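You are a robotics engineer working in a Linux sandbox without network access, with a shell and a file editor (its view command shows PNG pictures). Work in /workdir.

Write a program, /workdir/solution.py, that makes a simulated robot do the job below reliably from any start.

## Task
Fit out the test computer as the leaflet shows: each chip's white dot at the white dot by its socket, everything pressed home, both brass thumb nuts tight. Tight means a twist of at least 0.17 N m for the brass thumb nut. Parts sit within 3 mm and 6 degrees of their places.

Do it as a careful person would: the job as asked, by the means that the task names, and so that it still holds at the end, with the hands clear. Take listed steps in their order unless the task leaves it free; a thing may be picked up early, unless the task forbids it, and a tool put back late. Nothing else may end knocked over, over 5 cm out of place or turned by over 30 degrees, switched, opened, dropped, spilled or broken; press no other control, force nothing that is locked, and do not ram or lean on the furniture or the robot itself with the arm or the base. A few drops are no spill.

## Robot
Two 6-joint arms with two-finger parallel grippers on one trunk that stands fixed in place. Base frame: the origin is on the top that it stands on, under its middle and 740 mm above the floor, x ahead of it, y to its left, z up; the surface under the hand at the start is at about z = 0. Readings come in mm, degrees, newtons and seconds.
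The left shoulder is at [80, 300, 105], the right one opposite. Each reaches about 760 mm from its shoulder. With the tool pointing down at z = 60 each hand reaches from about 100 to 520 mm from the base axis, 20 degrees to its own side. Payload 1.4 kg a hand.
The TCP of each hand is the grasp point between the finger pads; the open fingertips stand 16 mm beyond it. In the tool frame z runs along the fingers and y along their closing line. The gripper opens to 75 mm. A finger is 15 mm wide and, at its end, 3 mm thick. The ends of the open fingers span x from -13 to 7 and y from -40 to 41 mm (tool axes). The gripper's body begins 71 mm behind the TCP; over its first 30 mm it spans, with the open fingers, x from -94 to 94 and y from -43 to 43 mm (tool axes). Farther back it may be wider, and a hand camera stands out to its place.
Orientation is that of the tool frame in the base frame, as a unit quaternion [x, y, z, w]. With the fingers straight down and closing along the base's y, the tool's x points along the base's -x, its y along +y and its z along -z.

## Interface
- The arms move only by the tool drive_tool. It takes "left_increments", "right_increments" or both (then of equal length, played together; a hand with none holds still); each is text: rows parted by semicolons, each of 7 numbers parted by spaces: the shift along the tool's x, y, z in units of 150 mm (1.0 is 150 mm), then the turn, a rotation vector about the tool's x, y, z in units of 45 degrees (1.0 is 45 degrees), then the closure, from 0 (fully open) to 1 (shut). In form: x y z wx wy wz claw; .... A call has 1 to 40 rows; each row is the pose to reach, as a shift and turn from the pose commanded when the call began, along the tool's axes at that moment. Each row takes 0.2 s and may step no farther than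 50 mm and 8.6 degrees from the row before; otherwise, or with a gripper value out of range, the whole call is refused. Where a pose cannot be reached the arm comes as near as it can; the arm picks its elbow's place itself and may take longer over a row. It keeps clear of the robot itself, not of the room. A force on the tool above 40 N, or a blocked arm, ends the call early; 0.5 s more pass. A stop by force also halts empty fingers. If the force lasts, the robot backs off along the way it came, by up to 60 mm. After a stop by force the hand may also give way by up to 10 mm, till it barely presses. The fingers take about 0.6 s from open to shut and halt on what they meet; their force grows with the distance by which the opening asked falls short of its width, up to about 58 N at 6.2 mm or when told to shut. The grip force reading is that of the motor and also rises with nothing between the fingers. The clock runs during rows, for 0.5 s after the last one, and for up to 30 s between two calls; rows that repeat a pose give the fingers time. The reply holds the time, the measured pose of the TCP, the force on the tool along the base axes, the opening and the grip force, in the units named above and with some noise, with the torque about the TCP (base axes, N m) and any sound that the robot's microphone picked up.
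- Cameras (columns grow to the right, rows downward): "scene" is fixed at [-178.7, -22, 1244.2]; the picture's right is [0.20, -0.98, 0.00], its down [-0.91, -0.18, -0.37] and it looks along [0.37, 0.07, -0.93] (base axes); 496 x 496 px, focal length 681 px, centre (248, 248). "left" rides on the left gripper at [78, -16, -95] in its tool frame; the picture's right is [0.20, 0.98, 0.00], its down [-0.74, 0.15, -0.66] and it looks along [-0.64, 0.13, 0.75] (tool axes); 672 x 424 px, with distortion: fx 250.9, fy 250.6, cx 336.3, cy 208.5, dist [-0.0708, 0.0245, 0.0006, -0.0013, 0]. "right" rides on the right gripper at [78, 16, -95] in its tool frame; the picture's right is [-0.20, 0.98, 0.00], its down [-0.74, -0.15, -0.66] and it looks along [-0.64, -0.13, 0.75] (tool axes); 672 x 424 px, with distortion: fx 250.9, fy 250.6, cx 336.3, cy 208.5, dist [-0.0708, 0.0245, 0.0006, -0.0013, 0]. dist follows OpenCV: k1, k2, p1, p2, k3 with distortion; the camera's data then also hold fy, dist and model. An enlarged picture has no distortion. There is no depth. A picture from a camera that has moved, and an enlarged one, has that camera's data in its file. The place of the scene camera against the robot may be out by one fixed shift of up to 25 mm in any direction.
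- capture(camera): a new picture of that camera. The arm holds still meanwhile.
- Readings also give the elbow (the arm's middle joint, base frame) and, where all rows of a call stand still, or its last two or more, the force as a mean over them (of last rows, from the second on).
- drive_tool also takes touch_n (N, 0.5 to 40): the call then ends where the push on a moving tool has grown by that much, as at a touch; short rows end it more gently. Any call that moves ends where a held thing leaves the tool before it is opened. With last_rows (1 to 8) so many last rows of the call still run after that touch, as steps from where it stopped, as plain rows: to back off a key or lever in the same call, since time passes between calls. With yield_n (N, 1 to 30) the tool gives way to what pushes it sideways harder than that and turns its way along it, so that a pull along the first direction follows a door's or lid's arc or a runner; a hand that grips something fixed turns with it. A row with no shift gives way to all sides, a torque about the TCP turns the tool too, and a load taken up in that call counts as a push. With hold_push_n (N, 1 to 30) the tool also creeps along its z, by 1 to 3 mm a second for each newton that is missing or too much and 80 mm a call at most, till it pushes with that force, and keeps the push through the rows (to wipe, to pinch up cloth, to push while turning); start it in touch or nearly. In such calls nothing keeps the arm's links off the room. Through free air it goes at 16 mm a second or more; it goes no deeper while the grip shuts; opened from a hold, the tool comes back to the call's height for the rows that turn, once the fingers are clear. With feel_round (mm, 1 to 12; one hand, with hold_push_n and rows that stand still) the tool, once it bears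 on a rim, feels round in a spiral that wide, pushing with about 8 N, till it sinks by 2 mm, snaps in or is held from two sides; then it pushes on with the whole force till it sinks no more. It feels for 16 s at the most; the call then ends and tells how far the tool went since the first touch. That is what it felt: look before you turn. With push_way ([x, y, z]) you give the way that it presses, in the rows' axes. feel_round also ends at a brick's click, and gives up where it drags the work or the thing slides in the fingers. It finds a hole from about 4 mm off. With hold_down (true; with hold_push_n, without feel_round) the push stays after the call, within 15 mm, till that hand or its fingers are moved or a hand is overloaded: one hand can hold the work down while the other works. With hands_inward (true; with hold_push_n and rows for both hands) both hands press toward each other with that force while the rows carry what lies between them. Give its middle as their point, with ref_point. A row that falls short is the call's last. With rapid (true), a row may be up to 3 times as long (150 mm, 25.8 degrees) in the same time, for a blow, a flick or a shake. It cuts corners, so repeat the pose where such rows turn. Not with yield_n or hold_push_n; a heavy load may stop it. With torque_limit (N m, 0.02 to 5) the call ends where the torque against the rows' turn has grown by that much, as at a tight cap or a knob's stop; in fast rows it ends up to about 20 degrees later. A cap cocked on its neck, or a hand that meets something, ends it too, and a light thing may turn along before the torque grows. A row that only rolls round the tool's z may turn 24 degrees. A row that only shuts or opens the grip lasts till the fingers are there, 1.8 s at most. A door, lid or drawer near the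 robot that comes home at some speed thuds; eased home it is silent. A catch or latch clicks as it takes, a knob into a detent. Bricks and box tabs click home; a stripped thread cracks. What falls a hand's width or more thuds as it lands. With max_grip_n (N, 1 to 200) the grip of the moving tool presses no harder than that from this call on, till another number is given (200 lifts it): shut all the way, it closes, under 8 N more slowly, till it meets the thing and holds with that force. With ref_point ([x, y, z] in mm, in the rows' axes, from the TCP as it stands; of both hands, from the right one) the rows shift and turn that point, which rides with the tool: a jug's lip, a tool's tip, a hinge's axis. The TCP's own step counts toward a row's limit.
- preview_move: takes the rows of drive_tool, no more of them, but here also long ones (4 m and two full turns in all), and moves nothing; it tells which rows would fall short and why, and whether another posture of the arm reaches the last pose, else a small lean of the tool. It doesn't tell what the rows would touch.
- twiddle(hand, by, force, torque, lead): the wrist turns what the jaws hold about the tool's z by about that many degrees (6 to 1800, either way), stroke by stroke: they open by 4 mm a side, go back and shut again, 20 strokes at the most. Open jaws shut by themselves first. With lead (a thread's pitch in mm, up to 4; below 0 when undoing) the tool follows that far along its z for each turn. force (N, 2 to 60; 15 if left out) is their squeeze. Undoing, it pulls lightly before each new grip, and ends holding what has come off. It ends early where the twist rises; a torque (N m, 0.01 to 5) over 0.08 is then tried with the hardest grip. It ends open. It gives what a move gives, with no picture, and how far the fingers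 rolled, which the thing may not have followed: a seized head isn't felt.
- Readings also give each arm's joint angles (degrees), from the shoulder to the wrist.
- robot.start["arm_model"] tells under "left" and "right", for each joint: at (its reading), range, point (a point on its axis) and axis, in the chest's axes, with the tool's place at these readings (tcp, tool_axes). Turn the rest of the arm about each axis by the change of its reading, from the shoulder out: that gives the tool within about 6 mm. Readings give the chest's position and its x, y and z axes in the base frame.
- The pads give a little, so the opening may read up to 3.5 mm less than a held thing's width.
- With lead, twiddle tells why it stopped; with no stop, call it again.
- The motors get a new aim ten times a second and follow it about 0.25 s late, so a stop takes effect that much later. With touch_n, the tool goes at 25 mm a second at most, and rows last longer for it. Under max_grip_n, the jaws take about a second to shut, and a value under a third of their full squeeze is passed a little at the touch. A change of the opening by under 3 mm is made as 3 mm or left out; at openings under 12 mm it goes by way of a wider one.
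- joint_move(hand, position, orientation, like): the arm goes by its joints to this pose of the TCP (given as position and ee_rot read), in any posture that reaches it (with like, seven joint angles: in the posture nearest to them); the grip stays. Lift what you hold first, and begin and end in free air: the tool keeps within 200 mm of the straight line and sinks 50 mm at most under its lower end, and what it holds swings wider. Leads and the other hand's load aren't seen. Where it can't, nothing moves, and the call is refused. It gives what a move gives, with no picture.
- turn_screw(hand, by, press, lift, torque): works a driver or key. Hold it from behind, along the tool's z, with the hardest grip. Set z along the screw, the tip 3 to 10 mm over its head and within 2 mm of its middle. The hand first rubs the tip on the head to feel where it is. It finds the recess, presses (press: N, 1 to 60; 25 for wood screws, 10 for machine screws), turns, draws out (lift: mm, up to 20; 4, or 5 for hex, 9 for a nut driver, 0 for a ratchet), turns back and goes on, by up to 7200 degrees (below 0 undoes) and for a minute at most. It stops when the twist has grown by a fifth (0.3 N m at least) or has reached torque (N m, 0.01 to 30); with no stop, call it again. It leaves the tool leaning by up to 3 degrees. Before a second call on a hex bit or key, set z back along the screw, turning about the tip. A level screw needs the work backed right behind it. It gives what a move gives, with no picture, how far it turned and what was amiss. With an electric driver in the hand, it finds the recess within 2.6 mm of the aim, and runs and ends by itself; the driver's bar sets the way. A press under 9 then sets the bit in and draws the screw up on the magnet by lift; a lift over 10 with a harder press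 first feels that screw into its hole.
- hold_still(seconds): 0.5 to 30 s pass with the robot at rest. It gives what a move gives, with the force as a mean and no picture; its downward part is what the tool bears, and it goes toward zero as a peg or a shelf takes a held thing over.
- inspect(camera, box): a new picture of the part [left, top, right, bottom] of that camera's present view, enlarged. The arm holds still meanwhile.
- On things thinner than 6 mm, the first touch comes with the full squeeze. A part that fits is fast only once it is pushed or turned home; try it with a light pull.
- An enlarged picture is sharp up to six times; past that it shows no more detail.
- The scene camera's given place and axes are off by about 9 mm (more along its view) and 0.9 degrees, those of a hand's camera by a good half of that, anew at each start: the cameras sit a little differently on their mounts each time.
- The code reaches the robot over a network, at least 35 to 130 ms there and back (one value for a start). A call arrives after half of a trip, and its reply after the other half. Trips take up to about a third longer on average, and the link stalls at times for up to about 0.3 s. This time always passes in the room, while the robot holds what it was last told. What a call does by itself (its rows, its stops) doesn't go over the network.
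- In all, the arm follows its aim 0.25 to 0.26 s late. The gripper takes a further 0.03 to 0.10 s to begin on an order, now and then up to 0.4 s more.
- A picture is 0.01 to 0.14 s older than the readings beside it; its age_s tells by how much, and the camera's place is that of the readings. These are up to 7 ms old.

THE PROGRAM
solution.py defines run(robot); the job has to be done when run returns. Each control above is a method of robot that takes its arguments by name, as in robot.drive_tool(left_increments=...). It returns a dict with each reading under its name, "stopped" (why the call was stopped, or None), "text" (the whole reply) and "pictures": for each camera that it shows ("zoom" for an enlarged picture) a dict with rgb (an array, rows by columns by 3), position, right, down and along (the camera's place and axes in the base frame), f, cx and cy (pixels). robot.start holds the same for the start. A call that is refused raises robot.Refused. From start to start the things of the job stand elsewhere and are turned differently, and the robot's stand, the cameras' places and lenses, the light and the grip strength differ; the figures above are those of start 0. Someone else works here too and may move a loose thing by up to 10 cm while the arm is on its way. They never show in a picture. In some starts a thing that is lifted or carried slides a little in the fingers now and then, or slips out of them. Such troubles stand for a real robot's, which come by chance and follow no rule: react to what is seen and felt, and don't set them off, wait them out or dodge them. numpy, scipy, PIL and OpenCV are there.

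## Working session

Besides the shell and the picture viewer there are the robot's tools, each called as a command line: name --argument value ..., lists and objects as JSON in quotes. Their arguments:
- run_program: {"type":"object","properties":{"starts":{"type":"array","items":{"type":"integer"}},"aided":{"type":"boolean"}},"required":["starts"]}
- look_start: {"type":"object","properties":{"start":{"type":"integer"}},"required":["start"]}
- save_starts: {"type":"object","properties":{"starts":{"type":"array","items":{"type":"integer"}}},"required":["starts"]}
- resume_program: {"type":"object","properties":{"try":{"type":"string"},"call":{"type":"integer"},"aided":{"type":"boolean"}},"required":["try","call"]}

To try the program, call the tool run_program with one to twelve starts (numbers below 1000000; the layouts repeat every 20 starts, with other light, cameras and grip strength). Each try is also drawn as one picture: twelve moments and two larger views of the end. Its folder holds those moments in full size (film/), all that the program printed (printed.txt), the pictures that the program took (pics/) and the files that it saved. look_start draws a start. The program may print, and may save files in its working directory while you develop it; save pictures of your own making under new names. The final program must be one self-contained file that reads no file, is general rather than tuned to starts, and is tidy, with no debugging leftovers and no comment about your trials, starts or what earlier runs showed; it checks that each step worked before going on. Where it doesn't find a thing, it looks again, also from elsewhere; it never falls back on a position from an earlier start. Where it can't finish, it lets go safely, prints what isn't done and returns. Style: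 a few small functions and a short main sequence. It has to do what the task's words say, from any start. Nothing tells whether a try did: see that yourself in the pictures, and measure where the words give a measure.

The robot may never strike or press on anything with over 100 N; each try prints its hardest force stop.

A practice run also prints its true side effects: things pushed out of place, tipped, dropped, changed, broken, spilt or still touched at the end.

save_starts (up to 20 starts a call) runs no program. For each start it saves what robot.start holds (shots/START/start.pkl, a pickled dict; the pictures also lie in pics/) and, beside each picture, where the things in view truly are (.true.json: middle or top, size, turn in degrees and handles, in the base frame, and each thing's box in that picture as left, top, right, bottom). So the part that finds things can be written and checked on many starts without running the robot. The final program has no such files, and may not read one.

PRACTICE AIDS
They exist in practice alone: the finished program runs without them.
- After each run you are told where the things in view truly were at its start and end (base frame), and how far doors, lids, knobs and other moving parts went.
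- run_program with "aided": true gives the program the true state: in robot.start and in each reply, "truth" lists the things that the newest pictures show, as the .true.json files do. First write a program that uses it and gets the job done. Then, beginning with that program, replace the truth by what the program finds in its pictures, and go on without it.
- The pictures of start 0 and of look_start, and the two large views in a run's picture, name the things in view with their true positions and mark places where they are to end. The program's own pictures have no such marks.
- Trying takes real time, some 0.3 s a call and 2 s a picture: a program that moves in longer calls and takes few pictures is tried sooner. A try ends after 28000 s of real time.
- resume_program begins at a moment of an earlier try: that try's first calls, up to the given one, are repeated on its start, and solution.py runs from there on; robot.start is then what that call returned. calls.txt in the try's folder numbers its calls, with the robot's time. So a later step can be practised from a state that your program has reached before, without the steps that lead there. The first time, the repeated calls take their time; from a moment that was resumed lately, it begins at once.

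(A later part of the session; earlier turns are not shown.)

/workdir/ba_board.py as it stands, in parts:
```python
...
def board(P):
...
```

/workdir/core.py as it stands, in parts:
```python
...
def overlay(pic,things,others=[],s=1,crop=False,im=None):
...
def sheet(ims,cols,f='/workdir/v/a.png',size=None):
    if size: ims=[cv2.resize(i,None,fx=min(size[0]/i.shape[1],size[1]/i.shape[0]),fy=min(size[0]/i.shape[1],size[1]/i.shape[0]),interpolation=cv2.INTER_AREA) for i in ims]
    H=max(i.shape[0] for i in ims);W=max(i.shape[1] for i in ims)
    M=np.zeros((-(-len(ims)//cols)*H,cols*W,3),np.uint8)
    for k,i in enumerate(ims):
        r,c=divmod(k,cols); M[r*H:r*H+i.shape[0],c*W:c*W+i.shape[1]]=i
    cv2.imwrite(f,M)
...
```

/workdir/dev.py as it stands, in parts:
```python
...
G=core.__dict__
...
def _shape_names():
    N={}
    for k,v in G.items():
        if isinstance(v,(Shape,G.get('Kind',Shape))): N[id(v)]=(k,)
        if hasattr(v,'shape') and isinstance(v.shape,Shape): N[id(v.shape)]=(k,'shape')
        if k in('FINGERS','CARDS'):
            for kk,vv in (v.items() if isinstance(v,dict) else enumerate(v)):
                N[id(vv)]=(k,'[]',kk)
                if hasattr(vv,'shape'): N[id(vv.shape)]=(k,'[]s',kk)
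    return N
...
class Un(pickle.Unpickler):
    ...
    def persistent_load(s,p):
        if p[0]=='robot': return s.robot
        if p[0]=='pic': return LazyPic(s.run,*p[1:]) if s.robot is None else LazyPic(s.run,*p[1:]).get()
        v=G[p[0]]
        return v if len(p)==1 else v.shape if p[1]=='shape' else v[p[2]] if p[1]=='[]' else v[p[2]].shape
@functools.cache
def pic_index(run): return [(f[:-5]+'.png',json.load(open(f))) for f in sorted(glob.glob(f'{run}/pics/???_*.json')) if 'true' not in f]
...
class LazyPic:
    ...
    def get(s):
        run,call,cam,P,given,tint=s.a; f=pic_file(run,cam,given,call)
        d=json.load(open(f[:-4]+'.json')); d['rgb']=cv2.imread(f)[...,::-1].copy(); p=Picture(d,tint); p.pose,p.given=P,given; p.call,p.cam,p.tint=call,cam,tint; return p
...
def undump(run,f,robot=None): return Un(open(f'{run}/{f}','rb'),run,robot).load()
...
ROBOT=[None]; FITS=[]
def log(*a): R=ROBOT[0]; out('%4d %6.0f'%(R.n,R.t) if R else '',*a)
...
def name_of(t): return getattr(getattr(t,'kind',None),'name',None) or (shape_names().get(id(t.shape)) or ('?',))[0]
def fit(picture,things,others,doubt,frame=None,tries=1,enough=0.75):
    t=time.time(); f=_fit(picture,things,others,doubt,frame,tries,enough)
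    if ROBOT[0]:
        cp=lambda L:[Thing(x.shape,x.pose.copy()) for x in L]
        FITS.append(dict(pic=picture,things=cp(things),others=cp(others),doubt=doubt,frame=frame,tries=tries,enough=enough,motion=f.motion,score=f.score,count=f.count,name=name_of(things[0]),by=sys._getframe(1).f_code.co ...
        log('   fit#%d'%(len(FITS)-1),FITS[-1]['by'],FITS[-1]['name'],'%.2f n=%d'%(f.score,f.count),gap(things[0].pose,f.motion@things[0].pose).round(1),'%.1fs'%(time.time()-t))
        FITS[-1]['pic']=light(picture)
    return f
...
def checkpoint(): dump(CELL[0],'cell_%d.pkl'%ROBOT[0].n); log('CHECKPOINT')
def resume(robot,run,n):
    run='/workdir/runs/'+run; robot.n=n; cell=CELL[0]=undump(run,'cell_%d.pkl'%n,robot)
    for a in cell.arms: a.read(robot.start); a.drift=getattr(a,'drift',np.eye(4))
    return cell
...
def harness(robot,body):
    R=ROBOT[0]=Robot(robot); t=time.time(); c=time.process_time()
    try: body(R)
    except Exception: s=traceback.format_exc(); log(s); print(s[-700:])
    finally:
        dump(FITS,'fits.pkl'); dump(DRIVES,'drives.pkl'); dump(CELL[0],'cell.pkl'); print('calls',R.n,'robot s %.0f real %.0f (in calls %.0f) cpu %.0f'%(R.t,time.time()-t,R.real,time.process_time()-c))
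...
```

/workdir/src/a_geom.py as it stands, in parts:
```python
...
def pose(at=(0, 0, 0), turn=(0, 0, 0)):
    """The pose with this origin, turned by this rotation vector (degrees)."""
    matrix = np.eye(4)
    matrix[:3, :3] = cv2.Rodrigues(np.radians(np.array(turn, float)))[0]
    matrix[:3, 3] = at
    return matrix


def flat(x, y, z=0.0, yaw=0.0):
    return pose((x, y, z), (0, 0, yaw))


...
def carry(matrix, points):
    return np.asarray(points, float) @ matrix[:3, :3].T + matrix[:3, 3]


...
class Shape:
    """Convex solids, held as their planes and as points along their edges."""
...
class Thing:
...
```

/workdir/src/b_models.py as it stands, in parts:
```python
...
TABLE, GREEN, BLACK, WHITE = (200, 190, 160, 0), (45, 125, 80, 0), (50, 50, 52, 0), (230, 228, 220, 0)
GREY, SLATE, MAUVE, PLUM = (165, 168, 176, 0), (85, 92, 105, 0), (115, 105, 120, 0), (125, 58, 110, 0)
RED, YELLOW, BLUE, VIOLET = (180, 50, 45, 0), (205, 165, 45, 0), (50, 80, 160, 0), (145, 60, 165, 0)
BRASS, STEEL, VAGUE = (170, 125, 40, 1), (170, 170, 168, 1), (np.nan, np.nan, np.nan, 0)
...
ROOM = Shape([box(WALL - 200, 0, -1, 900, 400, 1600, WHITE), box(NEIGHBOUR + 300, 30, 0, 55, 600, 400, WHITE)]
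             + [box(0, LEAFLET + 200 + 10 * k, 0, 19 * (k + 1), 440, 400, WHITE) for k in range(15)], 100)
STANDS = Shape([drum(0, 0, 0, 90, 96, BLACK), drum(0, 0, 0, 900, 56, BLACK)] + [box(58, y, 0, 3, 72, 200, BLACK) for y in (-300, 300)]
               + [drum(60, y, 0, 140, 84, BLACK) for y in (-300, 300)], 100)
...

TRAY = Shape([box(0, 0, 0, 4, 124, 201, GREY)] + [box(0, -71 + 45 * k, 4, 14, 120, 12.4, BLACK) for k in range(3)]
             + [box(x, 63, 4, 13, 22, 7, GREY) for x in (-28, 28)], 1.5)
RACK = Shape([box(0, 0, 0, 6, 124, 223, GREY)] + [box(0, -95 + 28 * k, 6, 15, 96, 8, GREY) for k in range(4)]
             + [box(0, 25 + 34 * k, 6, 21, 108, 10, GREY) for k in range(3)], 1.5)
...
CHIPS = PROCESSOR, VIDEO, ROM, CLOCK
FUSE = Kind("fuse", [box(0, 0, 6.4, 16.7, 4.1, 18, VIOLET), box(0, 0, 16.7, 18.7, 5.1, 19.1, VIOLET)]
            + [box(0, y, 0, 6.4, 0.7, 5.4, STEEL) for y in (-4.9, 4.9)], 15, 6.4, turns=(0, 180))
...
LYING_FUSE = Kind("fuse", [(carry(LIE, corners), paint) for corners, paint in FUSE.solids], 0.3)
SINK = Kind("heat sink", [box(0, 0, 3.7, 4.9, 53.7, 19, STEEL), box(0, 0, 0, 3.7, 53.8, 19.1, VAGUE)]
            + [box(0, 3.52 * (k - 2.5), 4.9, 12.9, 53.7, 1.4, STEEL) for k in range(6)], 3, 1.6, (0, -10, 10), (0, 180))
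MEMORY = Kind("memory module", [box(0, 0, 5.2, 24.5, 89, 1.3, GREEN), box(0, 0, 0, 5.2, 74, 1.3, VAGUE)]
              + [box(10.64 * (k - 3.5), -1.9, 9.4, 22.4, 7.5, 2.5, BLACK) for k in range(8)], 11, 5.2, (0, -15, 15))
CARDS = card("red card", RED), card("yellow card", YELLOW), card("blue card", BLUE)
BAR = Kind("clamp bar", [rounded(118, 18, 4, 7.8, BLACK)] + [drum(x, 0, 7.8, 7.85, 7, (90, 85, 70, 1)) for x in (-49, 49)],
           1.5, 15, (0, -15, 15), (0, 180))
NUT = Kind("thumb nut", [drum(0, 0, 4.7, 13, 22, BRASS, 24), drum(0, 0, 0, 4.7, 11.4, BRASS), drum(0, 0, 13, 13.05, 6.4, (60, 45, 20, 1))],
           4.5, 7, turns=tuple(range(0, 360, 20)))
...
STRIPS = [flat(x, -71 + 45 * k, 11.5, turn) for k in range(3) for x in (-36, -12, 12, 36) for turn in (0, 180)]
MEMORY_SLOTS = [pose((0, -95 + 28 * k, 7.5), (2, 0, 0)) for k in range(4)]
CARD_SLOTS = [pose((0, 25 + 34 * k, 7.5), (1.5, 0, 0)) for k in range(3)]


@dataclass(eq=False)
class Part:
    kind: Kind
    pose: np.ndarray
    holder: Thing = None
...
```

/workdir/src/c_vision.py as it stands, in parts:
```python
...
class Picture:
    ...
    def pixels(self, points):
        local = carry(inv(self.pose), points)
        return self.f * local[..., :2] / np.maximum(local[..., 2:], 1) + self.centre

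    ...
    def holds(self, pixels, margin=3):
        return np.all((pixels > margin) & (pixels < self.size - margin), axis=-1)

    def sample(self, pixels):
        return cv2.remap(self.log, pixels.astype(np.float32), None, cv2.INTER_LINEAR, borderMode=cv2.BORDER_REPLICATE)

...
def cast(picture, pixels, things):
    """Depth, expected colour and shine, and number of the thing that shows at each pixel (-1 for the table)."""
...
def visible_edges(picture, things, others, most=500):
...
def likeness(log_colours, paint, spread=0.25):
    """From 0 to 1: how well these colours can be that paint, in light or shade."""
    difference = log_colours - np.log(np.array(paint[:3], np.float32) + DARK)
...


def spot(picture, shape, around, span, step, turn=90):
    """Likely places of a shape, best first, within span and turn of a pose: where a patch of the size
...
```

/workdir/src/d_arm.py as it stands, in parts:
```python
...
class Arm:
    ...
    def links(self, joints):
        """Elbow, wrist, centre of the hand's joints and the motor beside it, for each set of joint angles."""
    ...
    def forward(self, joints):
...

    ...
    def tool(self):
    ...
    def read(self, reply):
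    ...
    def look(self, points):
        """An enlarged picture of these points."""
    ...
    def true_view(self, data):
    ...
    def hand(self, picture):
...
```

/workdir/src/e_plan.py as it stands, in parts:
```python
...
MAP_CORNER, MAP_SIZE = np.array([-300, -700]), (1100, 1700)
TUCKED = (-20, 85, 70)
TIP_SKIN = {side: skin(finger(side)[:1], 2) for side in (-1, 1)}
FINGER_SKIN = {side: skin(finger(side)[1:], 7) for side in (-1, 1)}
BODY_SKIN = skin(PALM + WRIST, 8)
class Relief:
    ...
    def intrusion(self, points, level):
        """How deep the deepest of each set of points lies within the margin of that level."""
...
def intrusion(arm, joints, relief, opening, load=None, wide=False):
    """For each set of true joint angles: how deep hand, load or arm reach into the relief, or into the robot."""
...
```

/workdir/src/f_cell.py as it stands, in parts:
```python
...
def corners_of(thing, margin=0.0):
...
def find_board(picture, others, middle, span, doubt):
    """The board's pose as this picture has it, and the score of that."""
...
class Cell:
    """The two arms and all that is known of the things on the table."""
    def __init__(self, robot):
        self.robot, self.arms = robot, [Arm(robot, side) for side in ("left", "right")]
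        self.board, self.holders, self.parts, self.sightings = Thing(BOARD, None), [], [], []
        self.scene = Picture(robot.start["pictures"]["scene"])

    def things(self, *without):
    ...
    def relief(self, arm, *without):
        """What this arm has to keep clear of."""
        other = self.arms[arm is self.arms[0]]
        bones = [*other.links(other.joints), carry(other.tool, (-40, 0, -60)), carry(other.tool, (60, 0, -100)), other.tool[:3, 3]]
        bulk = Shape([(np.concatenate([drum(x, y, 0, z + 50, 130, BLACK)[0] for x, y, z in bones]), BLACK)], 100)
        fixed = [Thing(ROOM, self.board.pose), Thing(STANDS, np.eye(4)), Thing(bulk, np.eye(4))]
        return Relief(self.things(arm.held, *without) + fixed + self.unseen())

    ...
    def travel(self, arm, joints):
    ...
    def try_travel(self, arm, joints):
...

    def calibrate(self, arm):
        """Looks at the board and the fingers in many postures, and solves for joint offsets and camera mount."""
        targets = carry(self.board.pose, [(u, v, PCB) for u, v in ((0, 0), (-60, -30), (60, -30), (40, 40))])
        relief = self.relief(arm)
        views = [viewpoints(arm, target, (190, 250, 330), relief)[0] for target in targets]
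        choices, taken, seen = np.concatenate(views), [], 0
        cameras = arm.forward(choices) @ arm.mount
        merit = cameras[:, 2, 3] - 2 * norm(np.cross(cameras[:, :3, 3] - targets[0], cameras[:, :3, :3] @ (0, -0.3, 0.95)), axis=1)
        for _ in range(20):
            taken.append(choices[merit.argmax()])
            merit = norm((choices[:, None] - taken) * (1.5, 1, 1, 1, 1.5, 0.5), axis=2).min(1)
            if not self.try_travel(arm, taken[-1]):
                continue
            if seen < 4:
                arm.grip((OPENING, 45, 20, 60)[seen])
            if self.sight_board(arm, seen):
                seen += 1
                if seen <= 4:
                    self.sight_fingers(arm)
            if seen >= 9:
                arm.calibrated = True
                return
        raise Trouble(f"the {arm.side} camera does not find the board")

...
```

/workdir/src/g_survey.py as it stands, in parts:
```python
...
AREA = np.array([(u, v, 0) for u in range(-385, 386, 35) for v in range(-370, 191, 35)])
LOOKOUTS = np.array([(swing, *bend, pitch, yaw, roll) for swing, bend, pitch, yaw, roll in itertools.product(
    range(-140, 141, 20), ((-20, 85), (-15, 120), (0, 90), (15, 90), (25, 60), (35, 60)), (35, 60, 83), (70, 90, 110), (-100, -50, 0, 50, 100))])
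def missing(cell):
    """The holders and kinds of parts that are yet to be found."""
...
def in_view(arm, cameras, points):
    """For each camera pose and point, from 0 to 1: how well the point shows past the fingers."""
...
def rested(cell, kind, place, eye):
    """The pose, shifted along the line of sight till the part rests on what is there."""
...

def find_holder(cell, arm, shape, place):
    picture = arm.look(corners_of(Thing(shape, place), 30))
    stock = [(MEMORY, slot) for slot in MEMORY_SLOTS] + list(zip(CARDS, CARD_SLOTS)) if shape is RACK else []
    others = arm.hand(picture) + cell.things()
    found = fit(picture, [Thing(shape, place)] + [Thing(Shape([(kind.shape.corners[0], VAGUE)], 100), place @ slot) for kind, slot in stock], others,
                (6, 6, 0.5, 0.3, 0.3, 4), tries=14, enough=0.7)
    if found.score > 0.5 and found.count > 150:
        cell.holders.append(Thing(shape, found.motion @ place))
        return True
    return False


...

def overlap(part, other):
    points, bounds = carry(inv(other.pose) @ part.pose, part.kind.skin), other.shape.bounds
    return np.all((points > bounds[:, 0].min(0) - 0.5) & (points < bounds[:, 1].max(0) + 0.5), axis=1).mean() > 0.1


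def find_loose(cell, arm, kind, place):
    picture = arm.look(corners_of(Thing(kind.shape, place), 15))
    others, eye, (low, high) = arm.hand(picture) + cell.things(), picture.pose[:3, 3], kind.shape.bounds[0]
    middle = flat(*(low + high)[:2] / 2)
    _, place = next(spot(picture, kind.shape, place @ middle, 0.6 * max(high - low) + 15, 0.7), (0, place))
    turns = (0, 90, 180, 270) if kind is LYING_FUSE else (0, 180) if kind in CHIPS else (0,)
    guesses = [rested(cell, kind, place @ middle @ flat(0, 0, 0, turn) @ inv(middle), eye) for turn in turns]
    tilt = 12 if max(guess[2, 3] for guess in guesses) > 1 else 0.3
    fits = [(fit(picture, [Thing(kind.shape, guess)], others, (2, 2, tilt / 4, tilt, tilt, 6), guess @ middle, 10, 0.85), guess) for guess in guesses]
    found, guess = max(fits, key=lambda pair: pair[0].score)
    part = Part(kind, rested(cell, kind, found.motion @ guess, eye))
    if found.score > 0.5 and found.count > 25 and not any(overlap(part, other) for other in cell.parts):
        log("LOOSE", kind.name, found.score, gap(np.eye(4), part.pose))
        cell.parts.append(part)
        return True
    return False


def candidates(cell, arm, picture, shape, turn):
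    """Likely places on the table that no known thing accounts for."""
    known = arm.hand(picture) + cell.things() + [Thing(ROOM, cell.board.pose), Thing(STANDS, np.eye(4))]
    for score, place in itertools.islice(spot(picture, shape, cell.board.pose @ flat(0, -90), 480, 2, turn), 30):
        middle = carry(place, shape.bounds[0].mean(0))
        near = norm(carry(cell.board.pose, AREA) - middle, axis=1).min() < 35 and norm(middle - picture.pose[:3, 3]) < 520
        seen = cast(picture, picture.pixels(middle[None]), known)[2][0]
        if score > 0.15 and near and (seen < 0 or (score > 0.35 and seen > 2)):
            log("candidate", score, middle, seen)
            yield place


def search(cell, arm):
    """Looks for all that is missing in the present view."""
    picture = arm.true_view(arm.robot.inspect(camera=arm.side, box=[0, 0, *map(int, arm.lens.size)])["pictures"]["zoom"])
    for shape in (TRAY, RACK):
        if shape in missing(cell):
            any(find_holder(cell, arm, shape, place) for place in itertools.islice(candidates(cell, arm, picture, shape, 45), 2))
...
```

View /workdir/v/a.png

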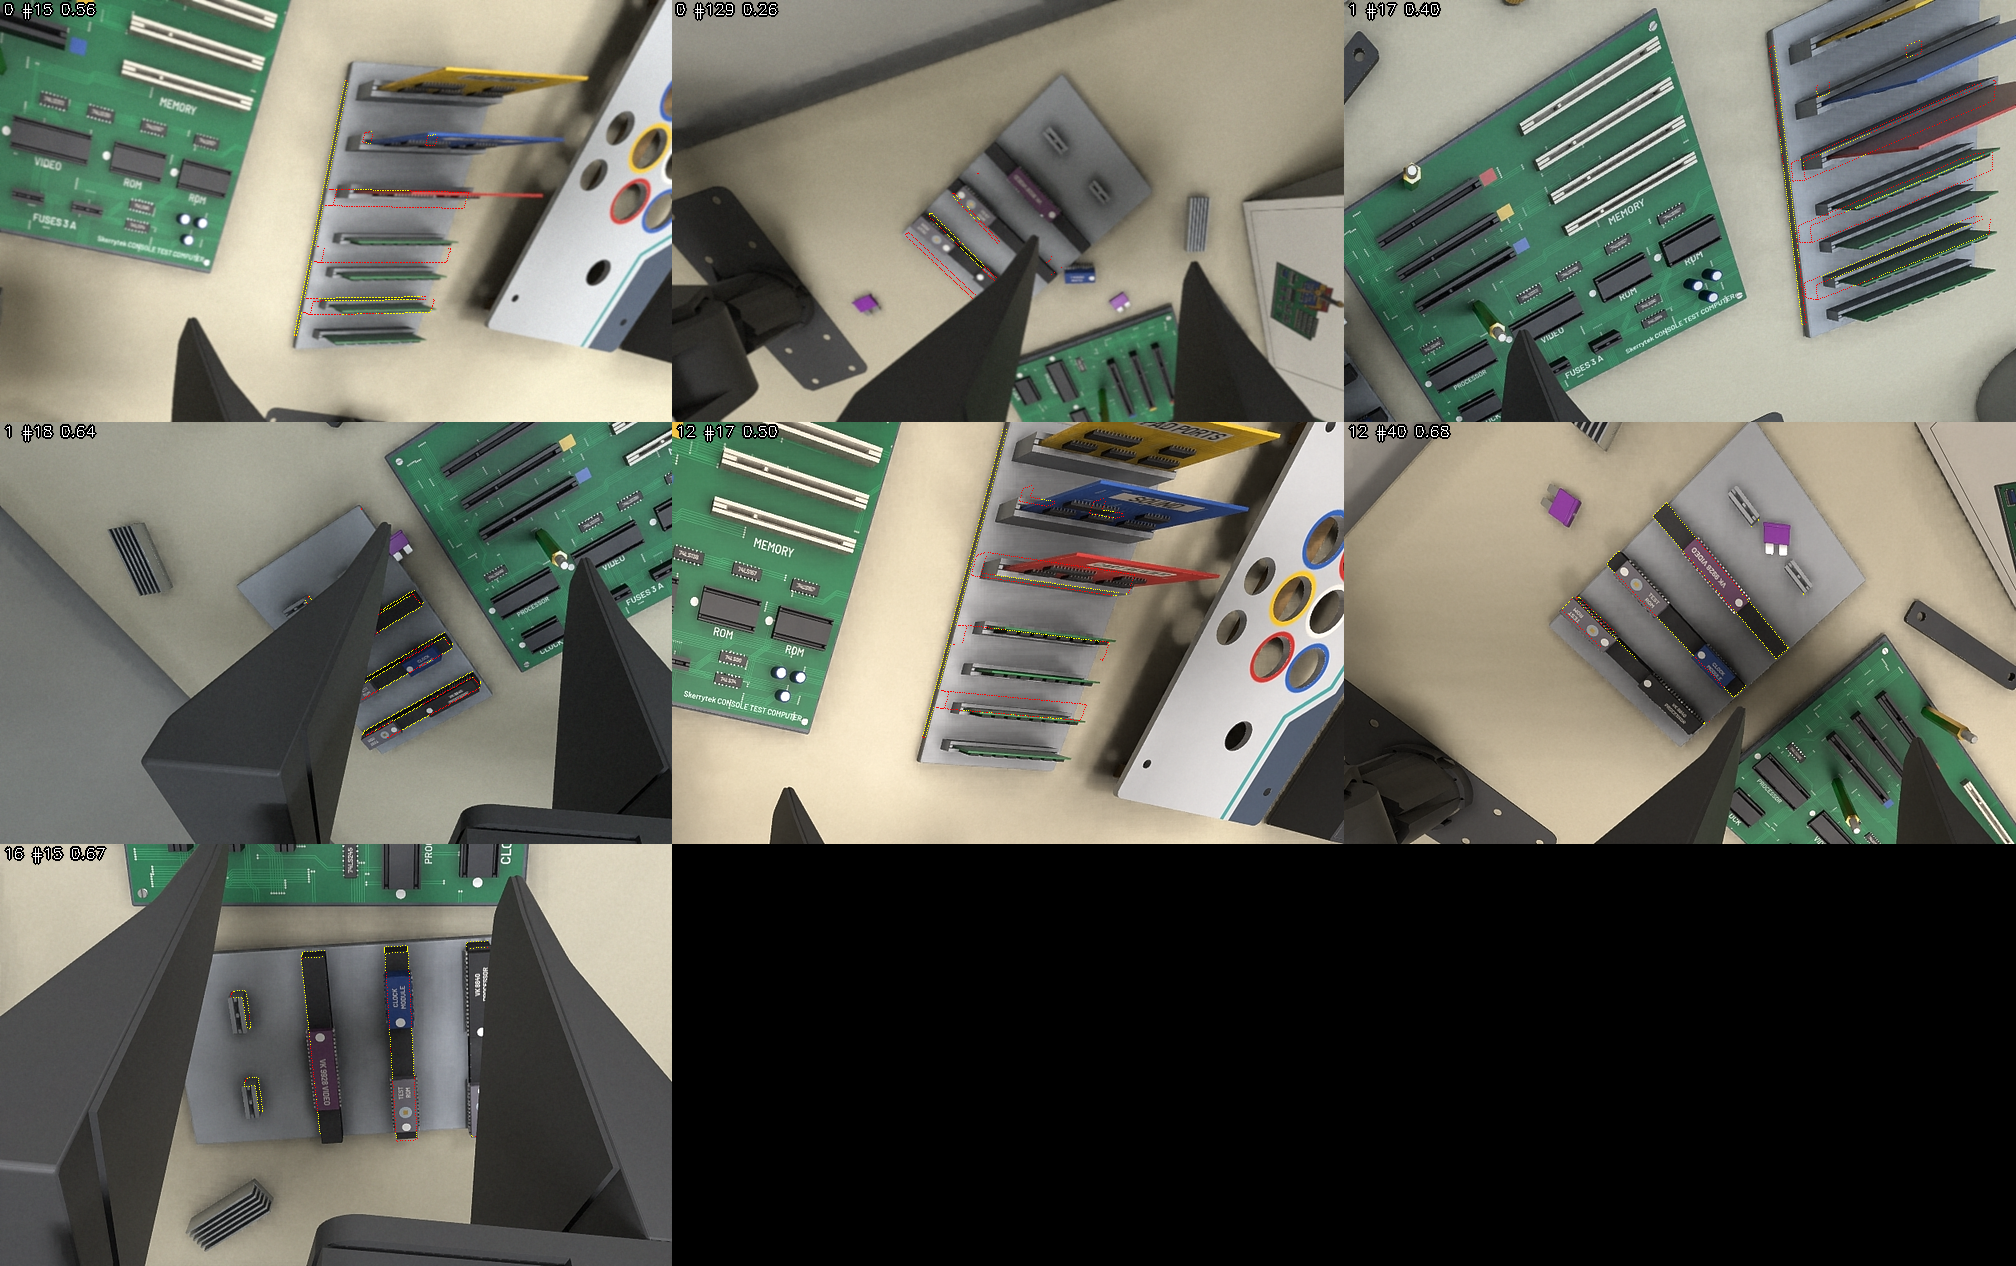

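```bash
cd /workdir; python - <<'E'
s=open('src/b_models.py').read()
s=s.replace("GREY, SLATE, MAUVE, PLUM = (165, 168, 176, 0)","GREY, SLATE, MAUVE, PLUM = (138, 142, 152, 0)")
s=s.replace('''CARD_SLOTS = [pose((0, 25 + 34 * k, 7.5), (1.5, 0, 0)) for k in range(3)]
''','''CARD_SLOTS = [pose((0, 25 + 34 * k, 7.5), (1.5, 0, 0)) for k in range(3)]
STOCK = {TRAY: list(itertools.product(CHIPS, STRIPS)),
         RACK: [*itertools.product([MEMORY], MEMORY_SLOTS), *itertools.product(CARDS, CARD_SLOTS)]}
PLAY = {TRAY: (5, 0.5, 0.1, 0.2, 0.2, 1), RACK: (0.7, 0.3, 0.1, 1, 0.1, 0.3)}
COVER = {TRAY: Shape([box(0, -71 + 45 * k, 11.5, 22, 70 if k == 2 else 118, 16, VAGUE) for k in range(3)], 20),
         RACK: Shape([(carry(slot, kind.shape.corners[0]), VAGUE) for kind, slot in STOCK[RACK]], 20)}
''')
open('src/b_models.py','w').write(s)

s=open('src/f_cell.py').read()
s=s.replace('''    def calibrate(self, arm):''','''    def take_up(self, arm):
        """Gets the other arm out of the way, and this one ready for work."""
        self.park(self.arms[arm is self.arms[0]])
        if not arm.calibrated:
            self.calibrate(arm)

    def park(self, arm):
        if abs(arm.joints + arm.offsets - PARKED).max() > 6:
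            self.travel(arm, PARKED)

    def calibrate(self, arm):''')
s=s.replace('''        other = self.arms[arm is self.arms[0]]
        bones = [*other.links(other.joints), carry(other.tool, (-40, 0, -60)), carry(other.tool, (60, 0, -100)), other.tool[:3, 3]]
''','''        other = self.arms[arm is self.arms[0]]
        bones = [*other.links(PARKED), *carry(other.forward(PARKED), [(-40, 0, -60), (60, 0, -100), (0, 0, 0)])]
''')
open('src/f_cell.py','w').write(s)
s=open('src/e_plan.py').read()
s=s.replace("TUCKED = (-20, 85, 70)\n","TUCKED = (-20, 85, 70)\nPARKED = np.array([0, *TUCKED, 90, 0.0])\n")
open('src/e_plan.py','w').write(s)

s=open('src/g_survey.py').read()
i=s.index('def find_holder(')
s=s[:i]+'''def overlap(part, other):
    points, bounds = carry(inv(other.pose) @ part.pose, part.kind.skin), other.shape.bounds
    return np.all((points > bounds[:, 0].min(0) - 0.5) & (points < bounds[:, 1].max(0) + 0.5), axis=1).mean() > 0.1


def admit(cell, part):
    """Adds a part to the known ones, if such a one is missing and there is room for it."""
    if (FUSE if part.kind is LYING_FUSE else part.kind) in missing(cell) and not any(overlap(part, other) for other in cell.parts):
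        log("FOUND", part.kind.name, "stock" if part.holder else "loose", gap(np.eye(4), inv(part.holder.pose) @ part.pose if part.holder else part.pose))
        cell.parts.append(part)


def fit_holder(cell, arm, holder, doubt):
    picture = arm.look(corners_of(holder, 3 * doubt))
    found = fit(picture, [holder, Thing(COVER[holder.shape], holder.pose)], arm.hand(picture) + cell.things(holder),
                (doubt, doubt, 0.5, 0.3, 0.3, doubt * 0.6), tries=14, enough=0.85)
    return picture, found


def find_holder(cell, arm, holder, least):
    _, found = fit_holder(cell, arm, holder, 7)
    if found.score > least and found.count > 150:
        holder.pose = found.motion @ holder.pose
        cell.holders.append(holder)


def find_stock(cell, arm, holder, least):
    """Looks for the missing parts in the places that this holder has for them."""
    picture, found = fit_holder(cell, arm, holder, 2)
    if found.score < 0.6:
        return
    picture.pose = inv(found.motion) @ picture.pose
    others, wanted = arm.hand(picture) + cell.things(), missing(cell)
    guesses = [Part(kind, holder.pose @ place, holder) for kind, place in STOCK[holder.shape] if kind in wanted]
    fits = [(fit(picture, [part], others, PLAY[holder.shape]), part) for part in guesses]
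    for found, part in sorted(fits, key=lambda pair: -pair[0].score):
        if found.score > least and found.count > 40:
            part.pose = found.motion @ part.pose
            log("score", part.kind.name, found.score, found.count)
            admit(cell, part)


def find_loose(cell, arm, kind, place, least):
    picture = arm.look(corners_of(Thing(kind.shape, place), 15))
    others, eye, (low, high) = arm.hand(picture) + cell.things(), picture.pose[:3, 3], kind.shape.bounds[0]
    middle = flat(*(low + high)[:2] / 2)
    _, place = next(spot(picture, kind.shape, place @ middle, 0.6 * max(high - low) + 15, 0.7), (0, place))
    turns = (0, 90, 180, 270) if kind is LYING_FUSE else (0, 180) if kind in CHIPS else (0,)
    guesses = [rested(cell, kind, place @ middle @ flat(0, 0, 0, turn) @ inv(middle), eye) for turn in turns]
    tilt = 12 if max(guess[2, 3] for guess in guesses) > 1 else 0.3
    fits = [(fit(picture, [Thing(kind.shape, guess)], others, (2, 2, tilt / 4, tilt, tilt, 6), guess @ middle, 10, 0.85), guess) for guess in guesses]
    found, guess = max(fits, key=lambda pair: pair[0].score)
    log("score", kind.name, found.score, found.count, [round(f.score, 2) for f, _ in fits])
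    if found.score > least - 0.1 * (kind in (NUT, LYING_FUSE)) and found.count > 25:
        admit(cell, Part(kind, rested(cell, kind, found.motion @ guess, eye)))


def candidates(cell, arm, picture, shape, turn):
    """Likely places on the table that no known thing accounts for."""
    screens = arm.hand(picture) + [Thing(ROOM, cell.board.pose), Thing(STANDS, np.eye(4))]
    for score, place in itertools.islice(spot(picture, shape, cell.board.pose @ flat(0, -90), 480, 2, turn), 30):
        middle = carry(place, shape.bounds[0].mean(0))
        near = norm(carry(cell.board.pose, AREA) - middle, axis=1).min() < 35 and norm(middle - picture.pose[:3, 3]) < 520
        _, paint, (seen,) = cast(picture, picture.pixels(middle[None]), screens + cell.things())
        on_top = seen >= len(screens) and score > 0.3 and likeness(np.log(paint[0, :3] + DARK), shape.paints[0]) < 0.3
        if score > 0.15 and near and (seen < 0 or on_top):
            log("candidate", score, middle, seen)
            yield place


def search(cell, arm, least):
    """Looks for all that is missing in the present view; a fit has to have the least score."""
    picture = arm.true_view(arm.robot.inspect(camera=arm.side, box=[0, 0, *map(int, arm.lens.size)])["pictures"]["zoom"])
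    for shape in (RACK, TRAY):
        for place in itertools.islice(candidates(cell, arm, picture, shape, 45), 3 * (shape in missing(cell))):
            if shape in missing(cell):
                find_holder(cell, arm, Thing(shape, place), least)
    for holder in cell.holders:
        shown = in_view(arm, picture.pose[None], carry(holder.pose, holder.shape.points[::20])).mean()
        if shown > 0.3 and any(kind in missing(cell) for kind, _ in STOCK[holder.shape]):
            find_stock(cell, arm, holder, least)
        if shown > 0.7:
            cell.searched.add(holder.shape)
    for kind in (BAR, SINK, NUT, FUSE, *CHIPS * (TRAY in cell.searched)):
        loose = LYING_FUSE if kind is FUSE else kind
        for place in itertools.islice(candidates(cell, arm, picture, loose.shape, 90), 3 * (kind in missing(cell))):
            if kind in missing(cell):
                find_loose(cell, arm, loose, place, least)


def survey(cell, enough, around):
    """Looks over the table from one place after another, first around this point, till enough() holds."""
    points = carry(cell.board.pose, AREA)
    need = 0.1 + np.exp(-(norm(points - around, axis=1) / 250) ** 2)
    lookouts = list(itertools.product(cell.arms, LOOKOUTS))
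    cameras = [arm.forward(LOOKOUTS) @ arm.mount for arm in cell.arms]
    views, eyes = np.concatenate([in_view(arm, own, points) for arm, own in zip(cell.arms, cameras)]), np.concatenate(cameras)[:, :3, 3]
    fresh = np.ones(len(lookouts))
    for count in range(16):
        if enough():
            return
        reliefs = {arm: cell.relief(arm) for arm in cell.arms}
        stocked = [holder for holder in cell.holders if any(kind in missing(cell) for kind, _ in STOCK[holder.shape])]
        focus = sum(0.8 ** count * (norm(points - holder.pose[:3, 3], axis=1) < 100) for holder in stocked)
        merit = views @ (need + focus) * fresh * np.repeat([1 if arm.calibrated else 0.3 for arm in cell.arms], len(LOOKOUTS))
        best = next(k for k in np.argsort(-merit) if intrusion(lookouts[k][0], lookouts[k][1][None], reliefs[lookouts[k][0]], OPENING, wide=True)[0] == 0)
        arm, joints = lookouts[best]
        fresh *= 1 - np.exp(-(norm(eyes - eyes[best], axis=1) / 40) ** 2)
        cell.take_up(arm)
        if cell.try_travel(arm, joints):
            log("LOOKOUT", arm.side, joints)
            search(cell, arm, max(0.8 - 0.025 * count, 0.55))
            need *= 1 - 0.75 * views[best]
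'''
open('src/g_survey.py','w').write(s)
s=open('src/f_cell.py').read()
s=s.replace('''        self.scene = Picture''','''        self.searched = set()
        self.scene = Picture''')
open('src/f_cell.py','w').write(s)
s=open('dev.py').read()
s=s.replace("    for a in cell.arms: a.read(robot.start);","    cell.searched=getattr(cell,'searched',set())\n    for a in cell.arms: a.read(robot.start);")
s=s.replace("        if k in('FINGERS','CARDS'):","        if k in('FINGERS','CARDS','COVER'):").replace("for kk,vv in (v.items() if isinstance(v,dict) else enumerate(v)):","for kk,vv in (enumerate(v.values()) if k=='COVER' else v.items() if isinstance(v,dict) else enumerate(v)):")
s=s.replace("        v=G[p[0]]\n","        v=G[p[0]]\n        if p[0]=='COVER': v=list(v.values())\n")
s=s.replace("    if ROBOT[0]:\n        cp=","    if ROBOT[0] and not (sys._getframe(1).f_code.co_name=='find_stock' and f.score<0.5):\n        cp=")
open('dev.py','w').write(s)
E
cat > solution.py <<'E'
import sys; sys.path.insert(0,'/workdir')
from dev import *
def body(robot):
    cell=Cell(robot); cell.board.pose=find_board(cell.scene,[],(300,100),450,(10,10,.3,.1,.1,4))[1]
    left,right=cell.arms
    cell.take_up(left); checkpoint()
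    survey(cell,lambda: not missing(cell),cell.board.pose[:3,3])
    checkpoint(); print([getattr(k,'name',None) or name_of(Thing(k,None)) for k in missing(cell)])
def run(robot): harness(robot,body)
E
python -c "
from dev import *
for s,idx in ((0,(15,)),(1,(17,18,19)),(12,(17,18,40)),(16,(15,34))):
    run=f'runs/038_start{s}'
    try: F=undump(run,'fits.pkl')
    except Exception as e: print(e); continue
    for i in idx:
        d=F[i];p=d['pic'].get(); t=d['things'][0]; r=[]
        for sh in (TRAY,RACK):
            f=core.fit(p,[Thing(sh,t.pose),Thing(COVER[sh],t.pose)],d['others'],(7,7,.5,.3,.3,4.2),tries=14,enough=.85); r.append((round(f.score,2),f.count))
        print(s,i,d['name'],r)
"
```

```text
0 15 TRAY [(np.float64(0.63), 330), (np.float64(0.82), 559)]
1 17 TRAY [(np.float64(0.46), 361), (np.float64(0.88), 679)]
1 18 TRAY [(np.float64(0.48), 125), (np.float64(0.26), 386)]
1 19 RACK [(np.float64(0.52), 330), (np.float64(0.88), 676)]
12 17 TRAY [(np.float64(0.54), 371), (np.float64(0.88), 515)]
12 18 RACK [(np.float64(0.52), 362), (np.float64(0.88), 522)]
12 40 TRAY [(np.float64(0.36), 435), (np.float64(0.25), 413)]
16 15 TRAY [(np.float64(0.73), 102), (np.float64(0.46), 319)]
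16 34 RACK [(np.float64(0.53), 499), (np.float64(0.92), 422)]
```

```bash
cd /workdir; python -c "
from dev import *
ims=[]
for s,i in ((12,40),(16,15),(1,18)):
    F=undump(f'runs/038_start{s}','fits.pkl'); d=F[i];p=d['pic'].get(); P=d['motion']@d['things'][0].pose
    ims.append(overlay(p,[Thing(TRAY,P),Thing(COVER[TRAY],P)],d['others'],2,True))
    e=visible_edges(p,[Thing(TRAY,P)],d['others']); 
    print([np.exp(p.sample(p.pixels(carry(P,[q]))[None])[0,0]).round()-20 for q in ((0,90,4),(0,45,4),(0,-48,4),(0,115,0),(-75,50,0))])
F=undump(f'runs/038_start12','fits.pkl'); d=F[18];p=d['pic'].get(); P=d['motion']@d['things'][0].pose
ims.append(overlay(p,[Thing(RACK,P),Thing(COVER[RACK],P)],d['others'],2,True))
sheet(ims,2,size=(900,750))
"
```

```text
[array([165., 166., 162.], dtype=float32), array([147., 148., 144.], dtype=float32), array([111., 111., 108.], dtype=float32), array([191., 181., 153.], dtype=float32), array([179., 170., 143.], dtype=float32)]
[array([121., 120., 116.], dtype=float32), array([87., 87., 83.], dtype=float32), array([155., 156., 152.], dtype=float32), array([58., 56., 49.], dtype=float32), array([125., 117.,  95.], dtype=float32)]
[array([104., 104., 101.], dtype=float32), array([52., 52., 48.], dtype=float32), array([105., 106., 104.], dtype=float32), array([152., 144., 120.], dtype=float32), array([54., 52., 49.], dtype=float32)]
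```

View /workdir/v/a.png

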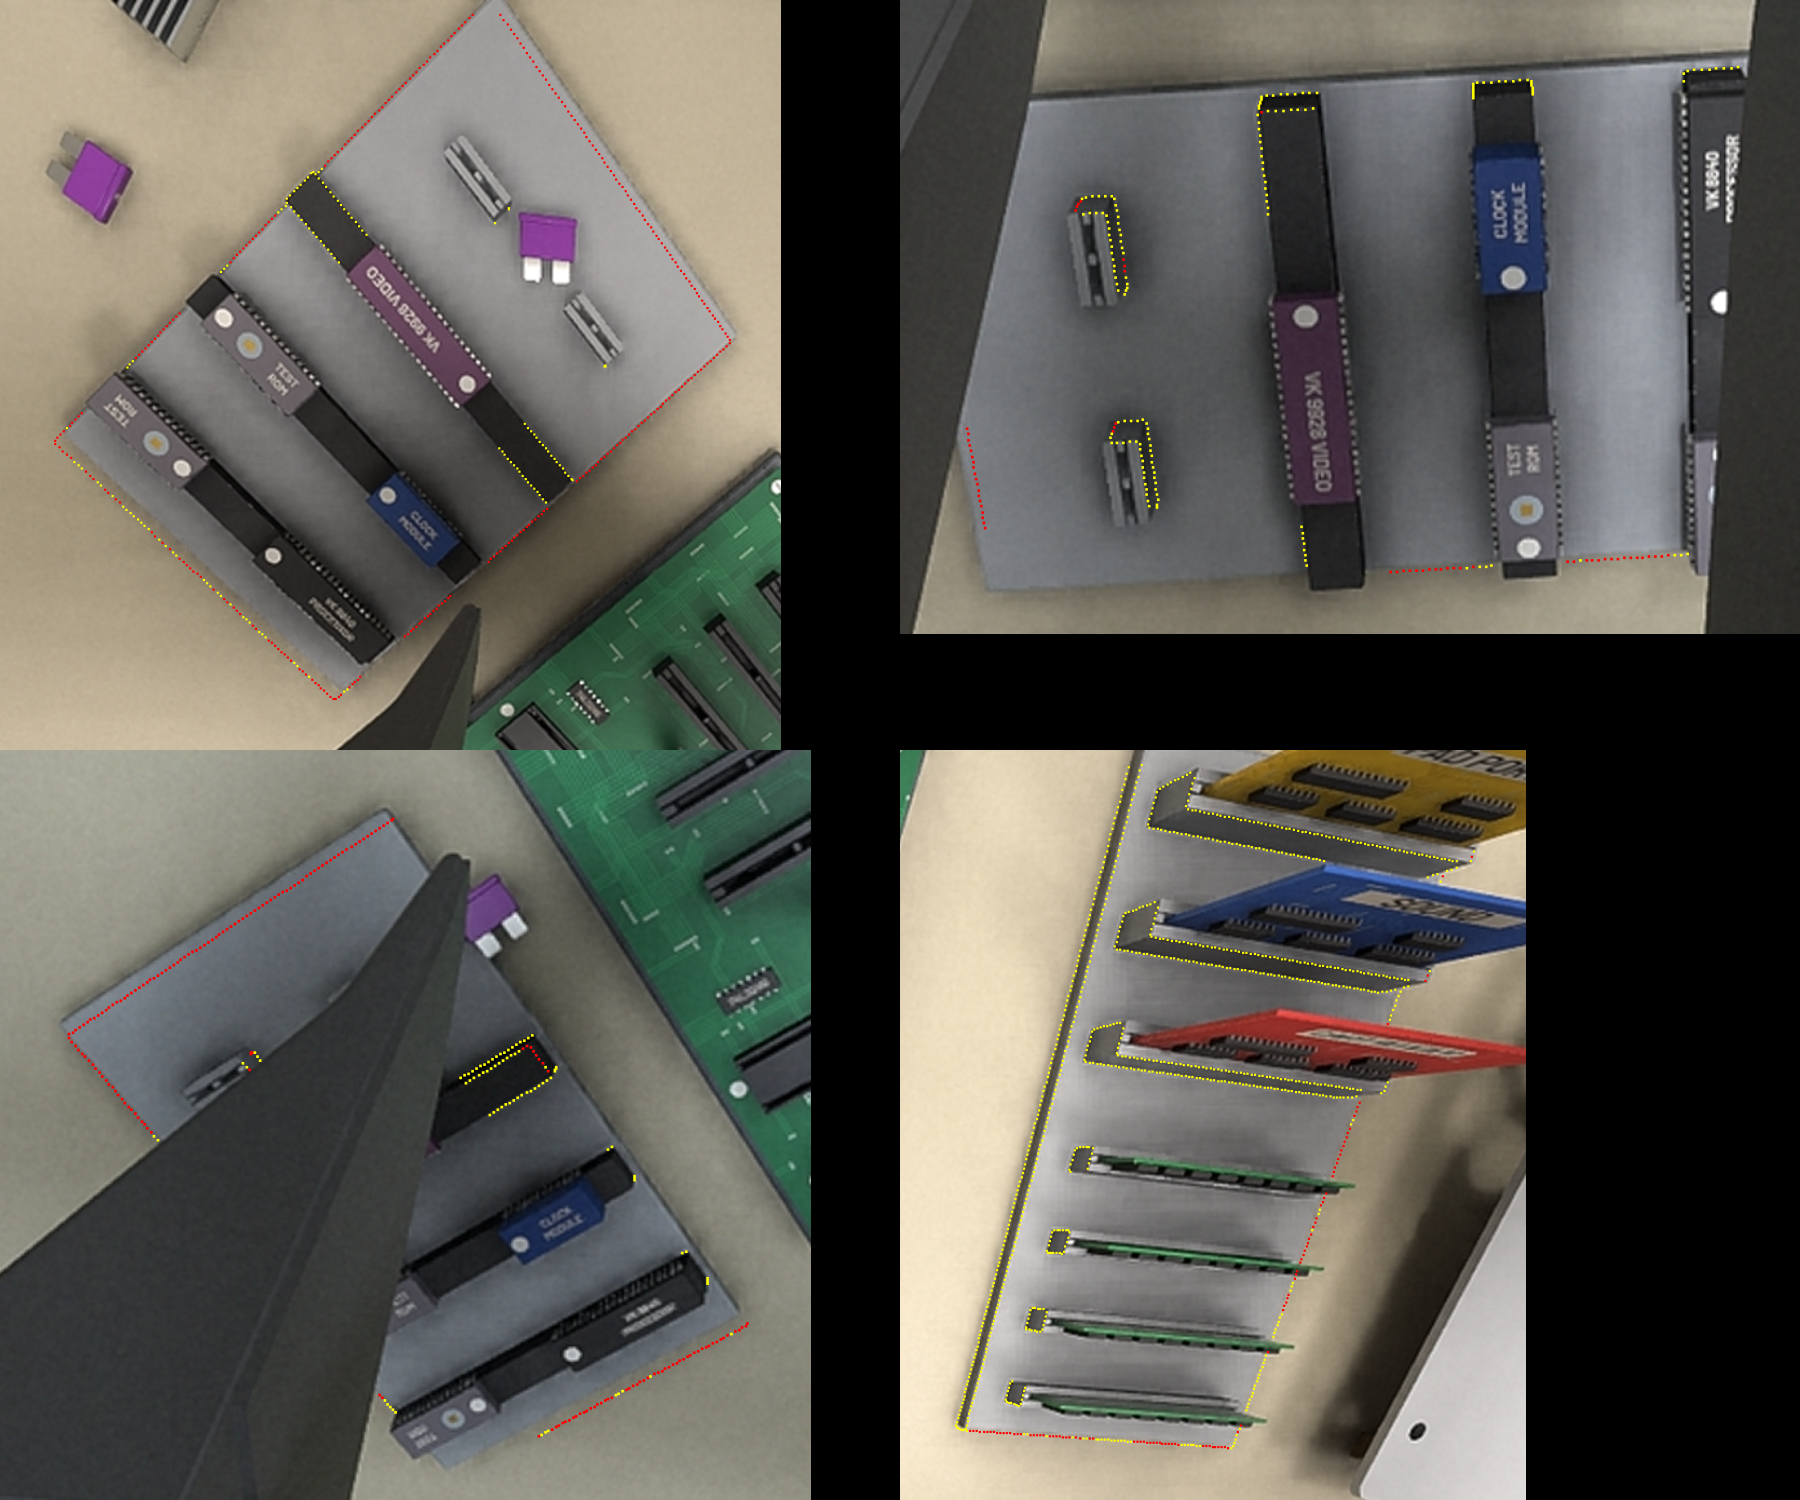

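```bash
cd /workdir; python - <<'E'
s=open('src/b_models.py').read()
s=s.replace("(138, 142, 152, 0)","(165, 168, 172, 0)")
s=s.replace("TRAY = Shape([box(0, 0, 0, 4, 124, 201, GREY)]","TRAY = Shape([box(0, 4, 0, 4, 123, 201, GREY)]")
s=s.replace('''COVER = {TRAY: Shape([box(0, -71 + 45 * k, 11.5, 22, 70 if k == 2 else 118, 16, VAGUE) for k in range(3)], 20),
         RACK: Shape([(carry(slot, kind.shape.corners[0]), VAGUE) for kind, slot in STOCK[RACK]], 20)}
''','''COVER = {TRAY: Shape([box(x, y, 14, 19, length, 16, VAGUE) for x, y, length in ((-40, -71, 36), (33, -71, 50), (-34, -26, 36), (34, -26, 30), (-8, 19, 50))], 20),
         RACK: Shape([(carry(slot, kind.shape.corners[0]), VAGUE) for kind, slot in STOCK[RACK]], 20)}
''')
open('src/b_models.py','w').write(s)
E
python -c "
from dev import *
for s,idx in ((0,(15,129,179)),(1,(17,18,19)),(12,(17,18,40)),(16,(15,34))):
    run=f'runs/038_start{s}'
    try: F=undump(run,'fits.pkl')
    except Exception as e: print(e); continue
    for i in idx:
        d=F[i];p=d['pic'].get(); t=d['things'][0]; r=[]
        for sh in (TRAY,RACK):
            f=core.fit(p,[Thing(sh,t.pose),Thing(COVER[sh],t.pose)],d['others'],(7,7,.5,.3,.3,4.2),tries=14,enough=.85); r.append('%.2f %d'%(f.score,f.count))
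        print(s,i,d['name'],r)
"
```

```text
0 15 TRAY ['0.57 250', '0.97 436']
0 129 RACK ['0.94 177', '0.26 153']
0 179 RACK ['0.79 209', '0.28 264']
1 17 TRAY ['0.41 348', '0.97 610']
1 18 TRAY ['0.85 166', '0.28 233']
1 19 RACK ['0.38 338', '0.96 612']
12 17 TRAY ['0.52 305', '0.99 424']
12 18 RACK ['0.51 274', '0.98 429']
12 40 TRAY ['0.99 180', '0.19 228']
16 15 TRAY ['0.90 129', '0.49 297']
16 34 RACK ['0.49 413', '0.99 372']
```

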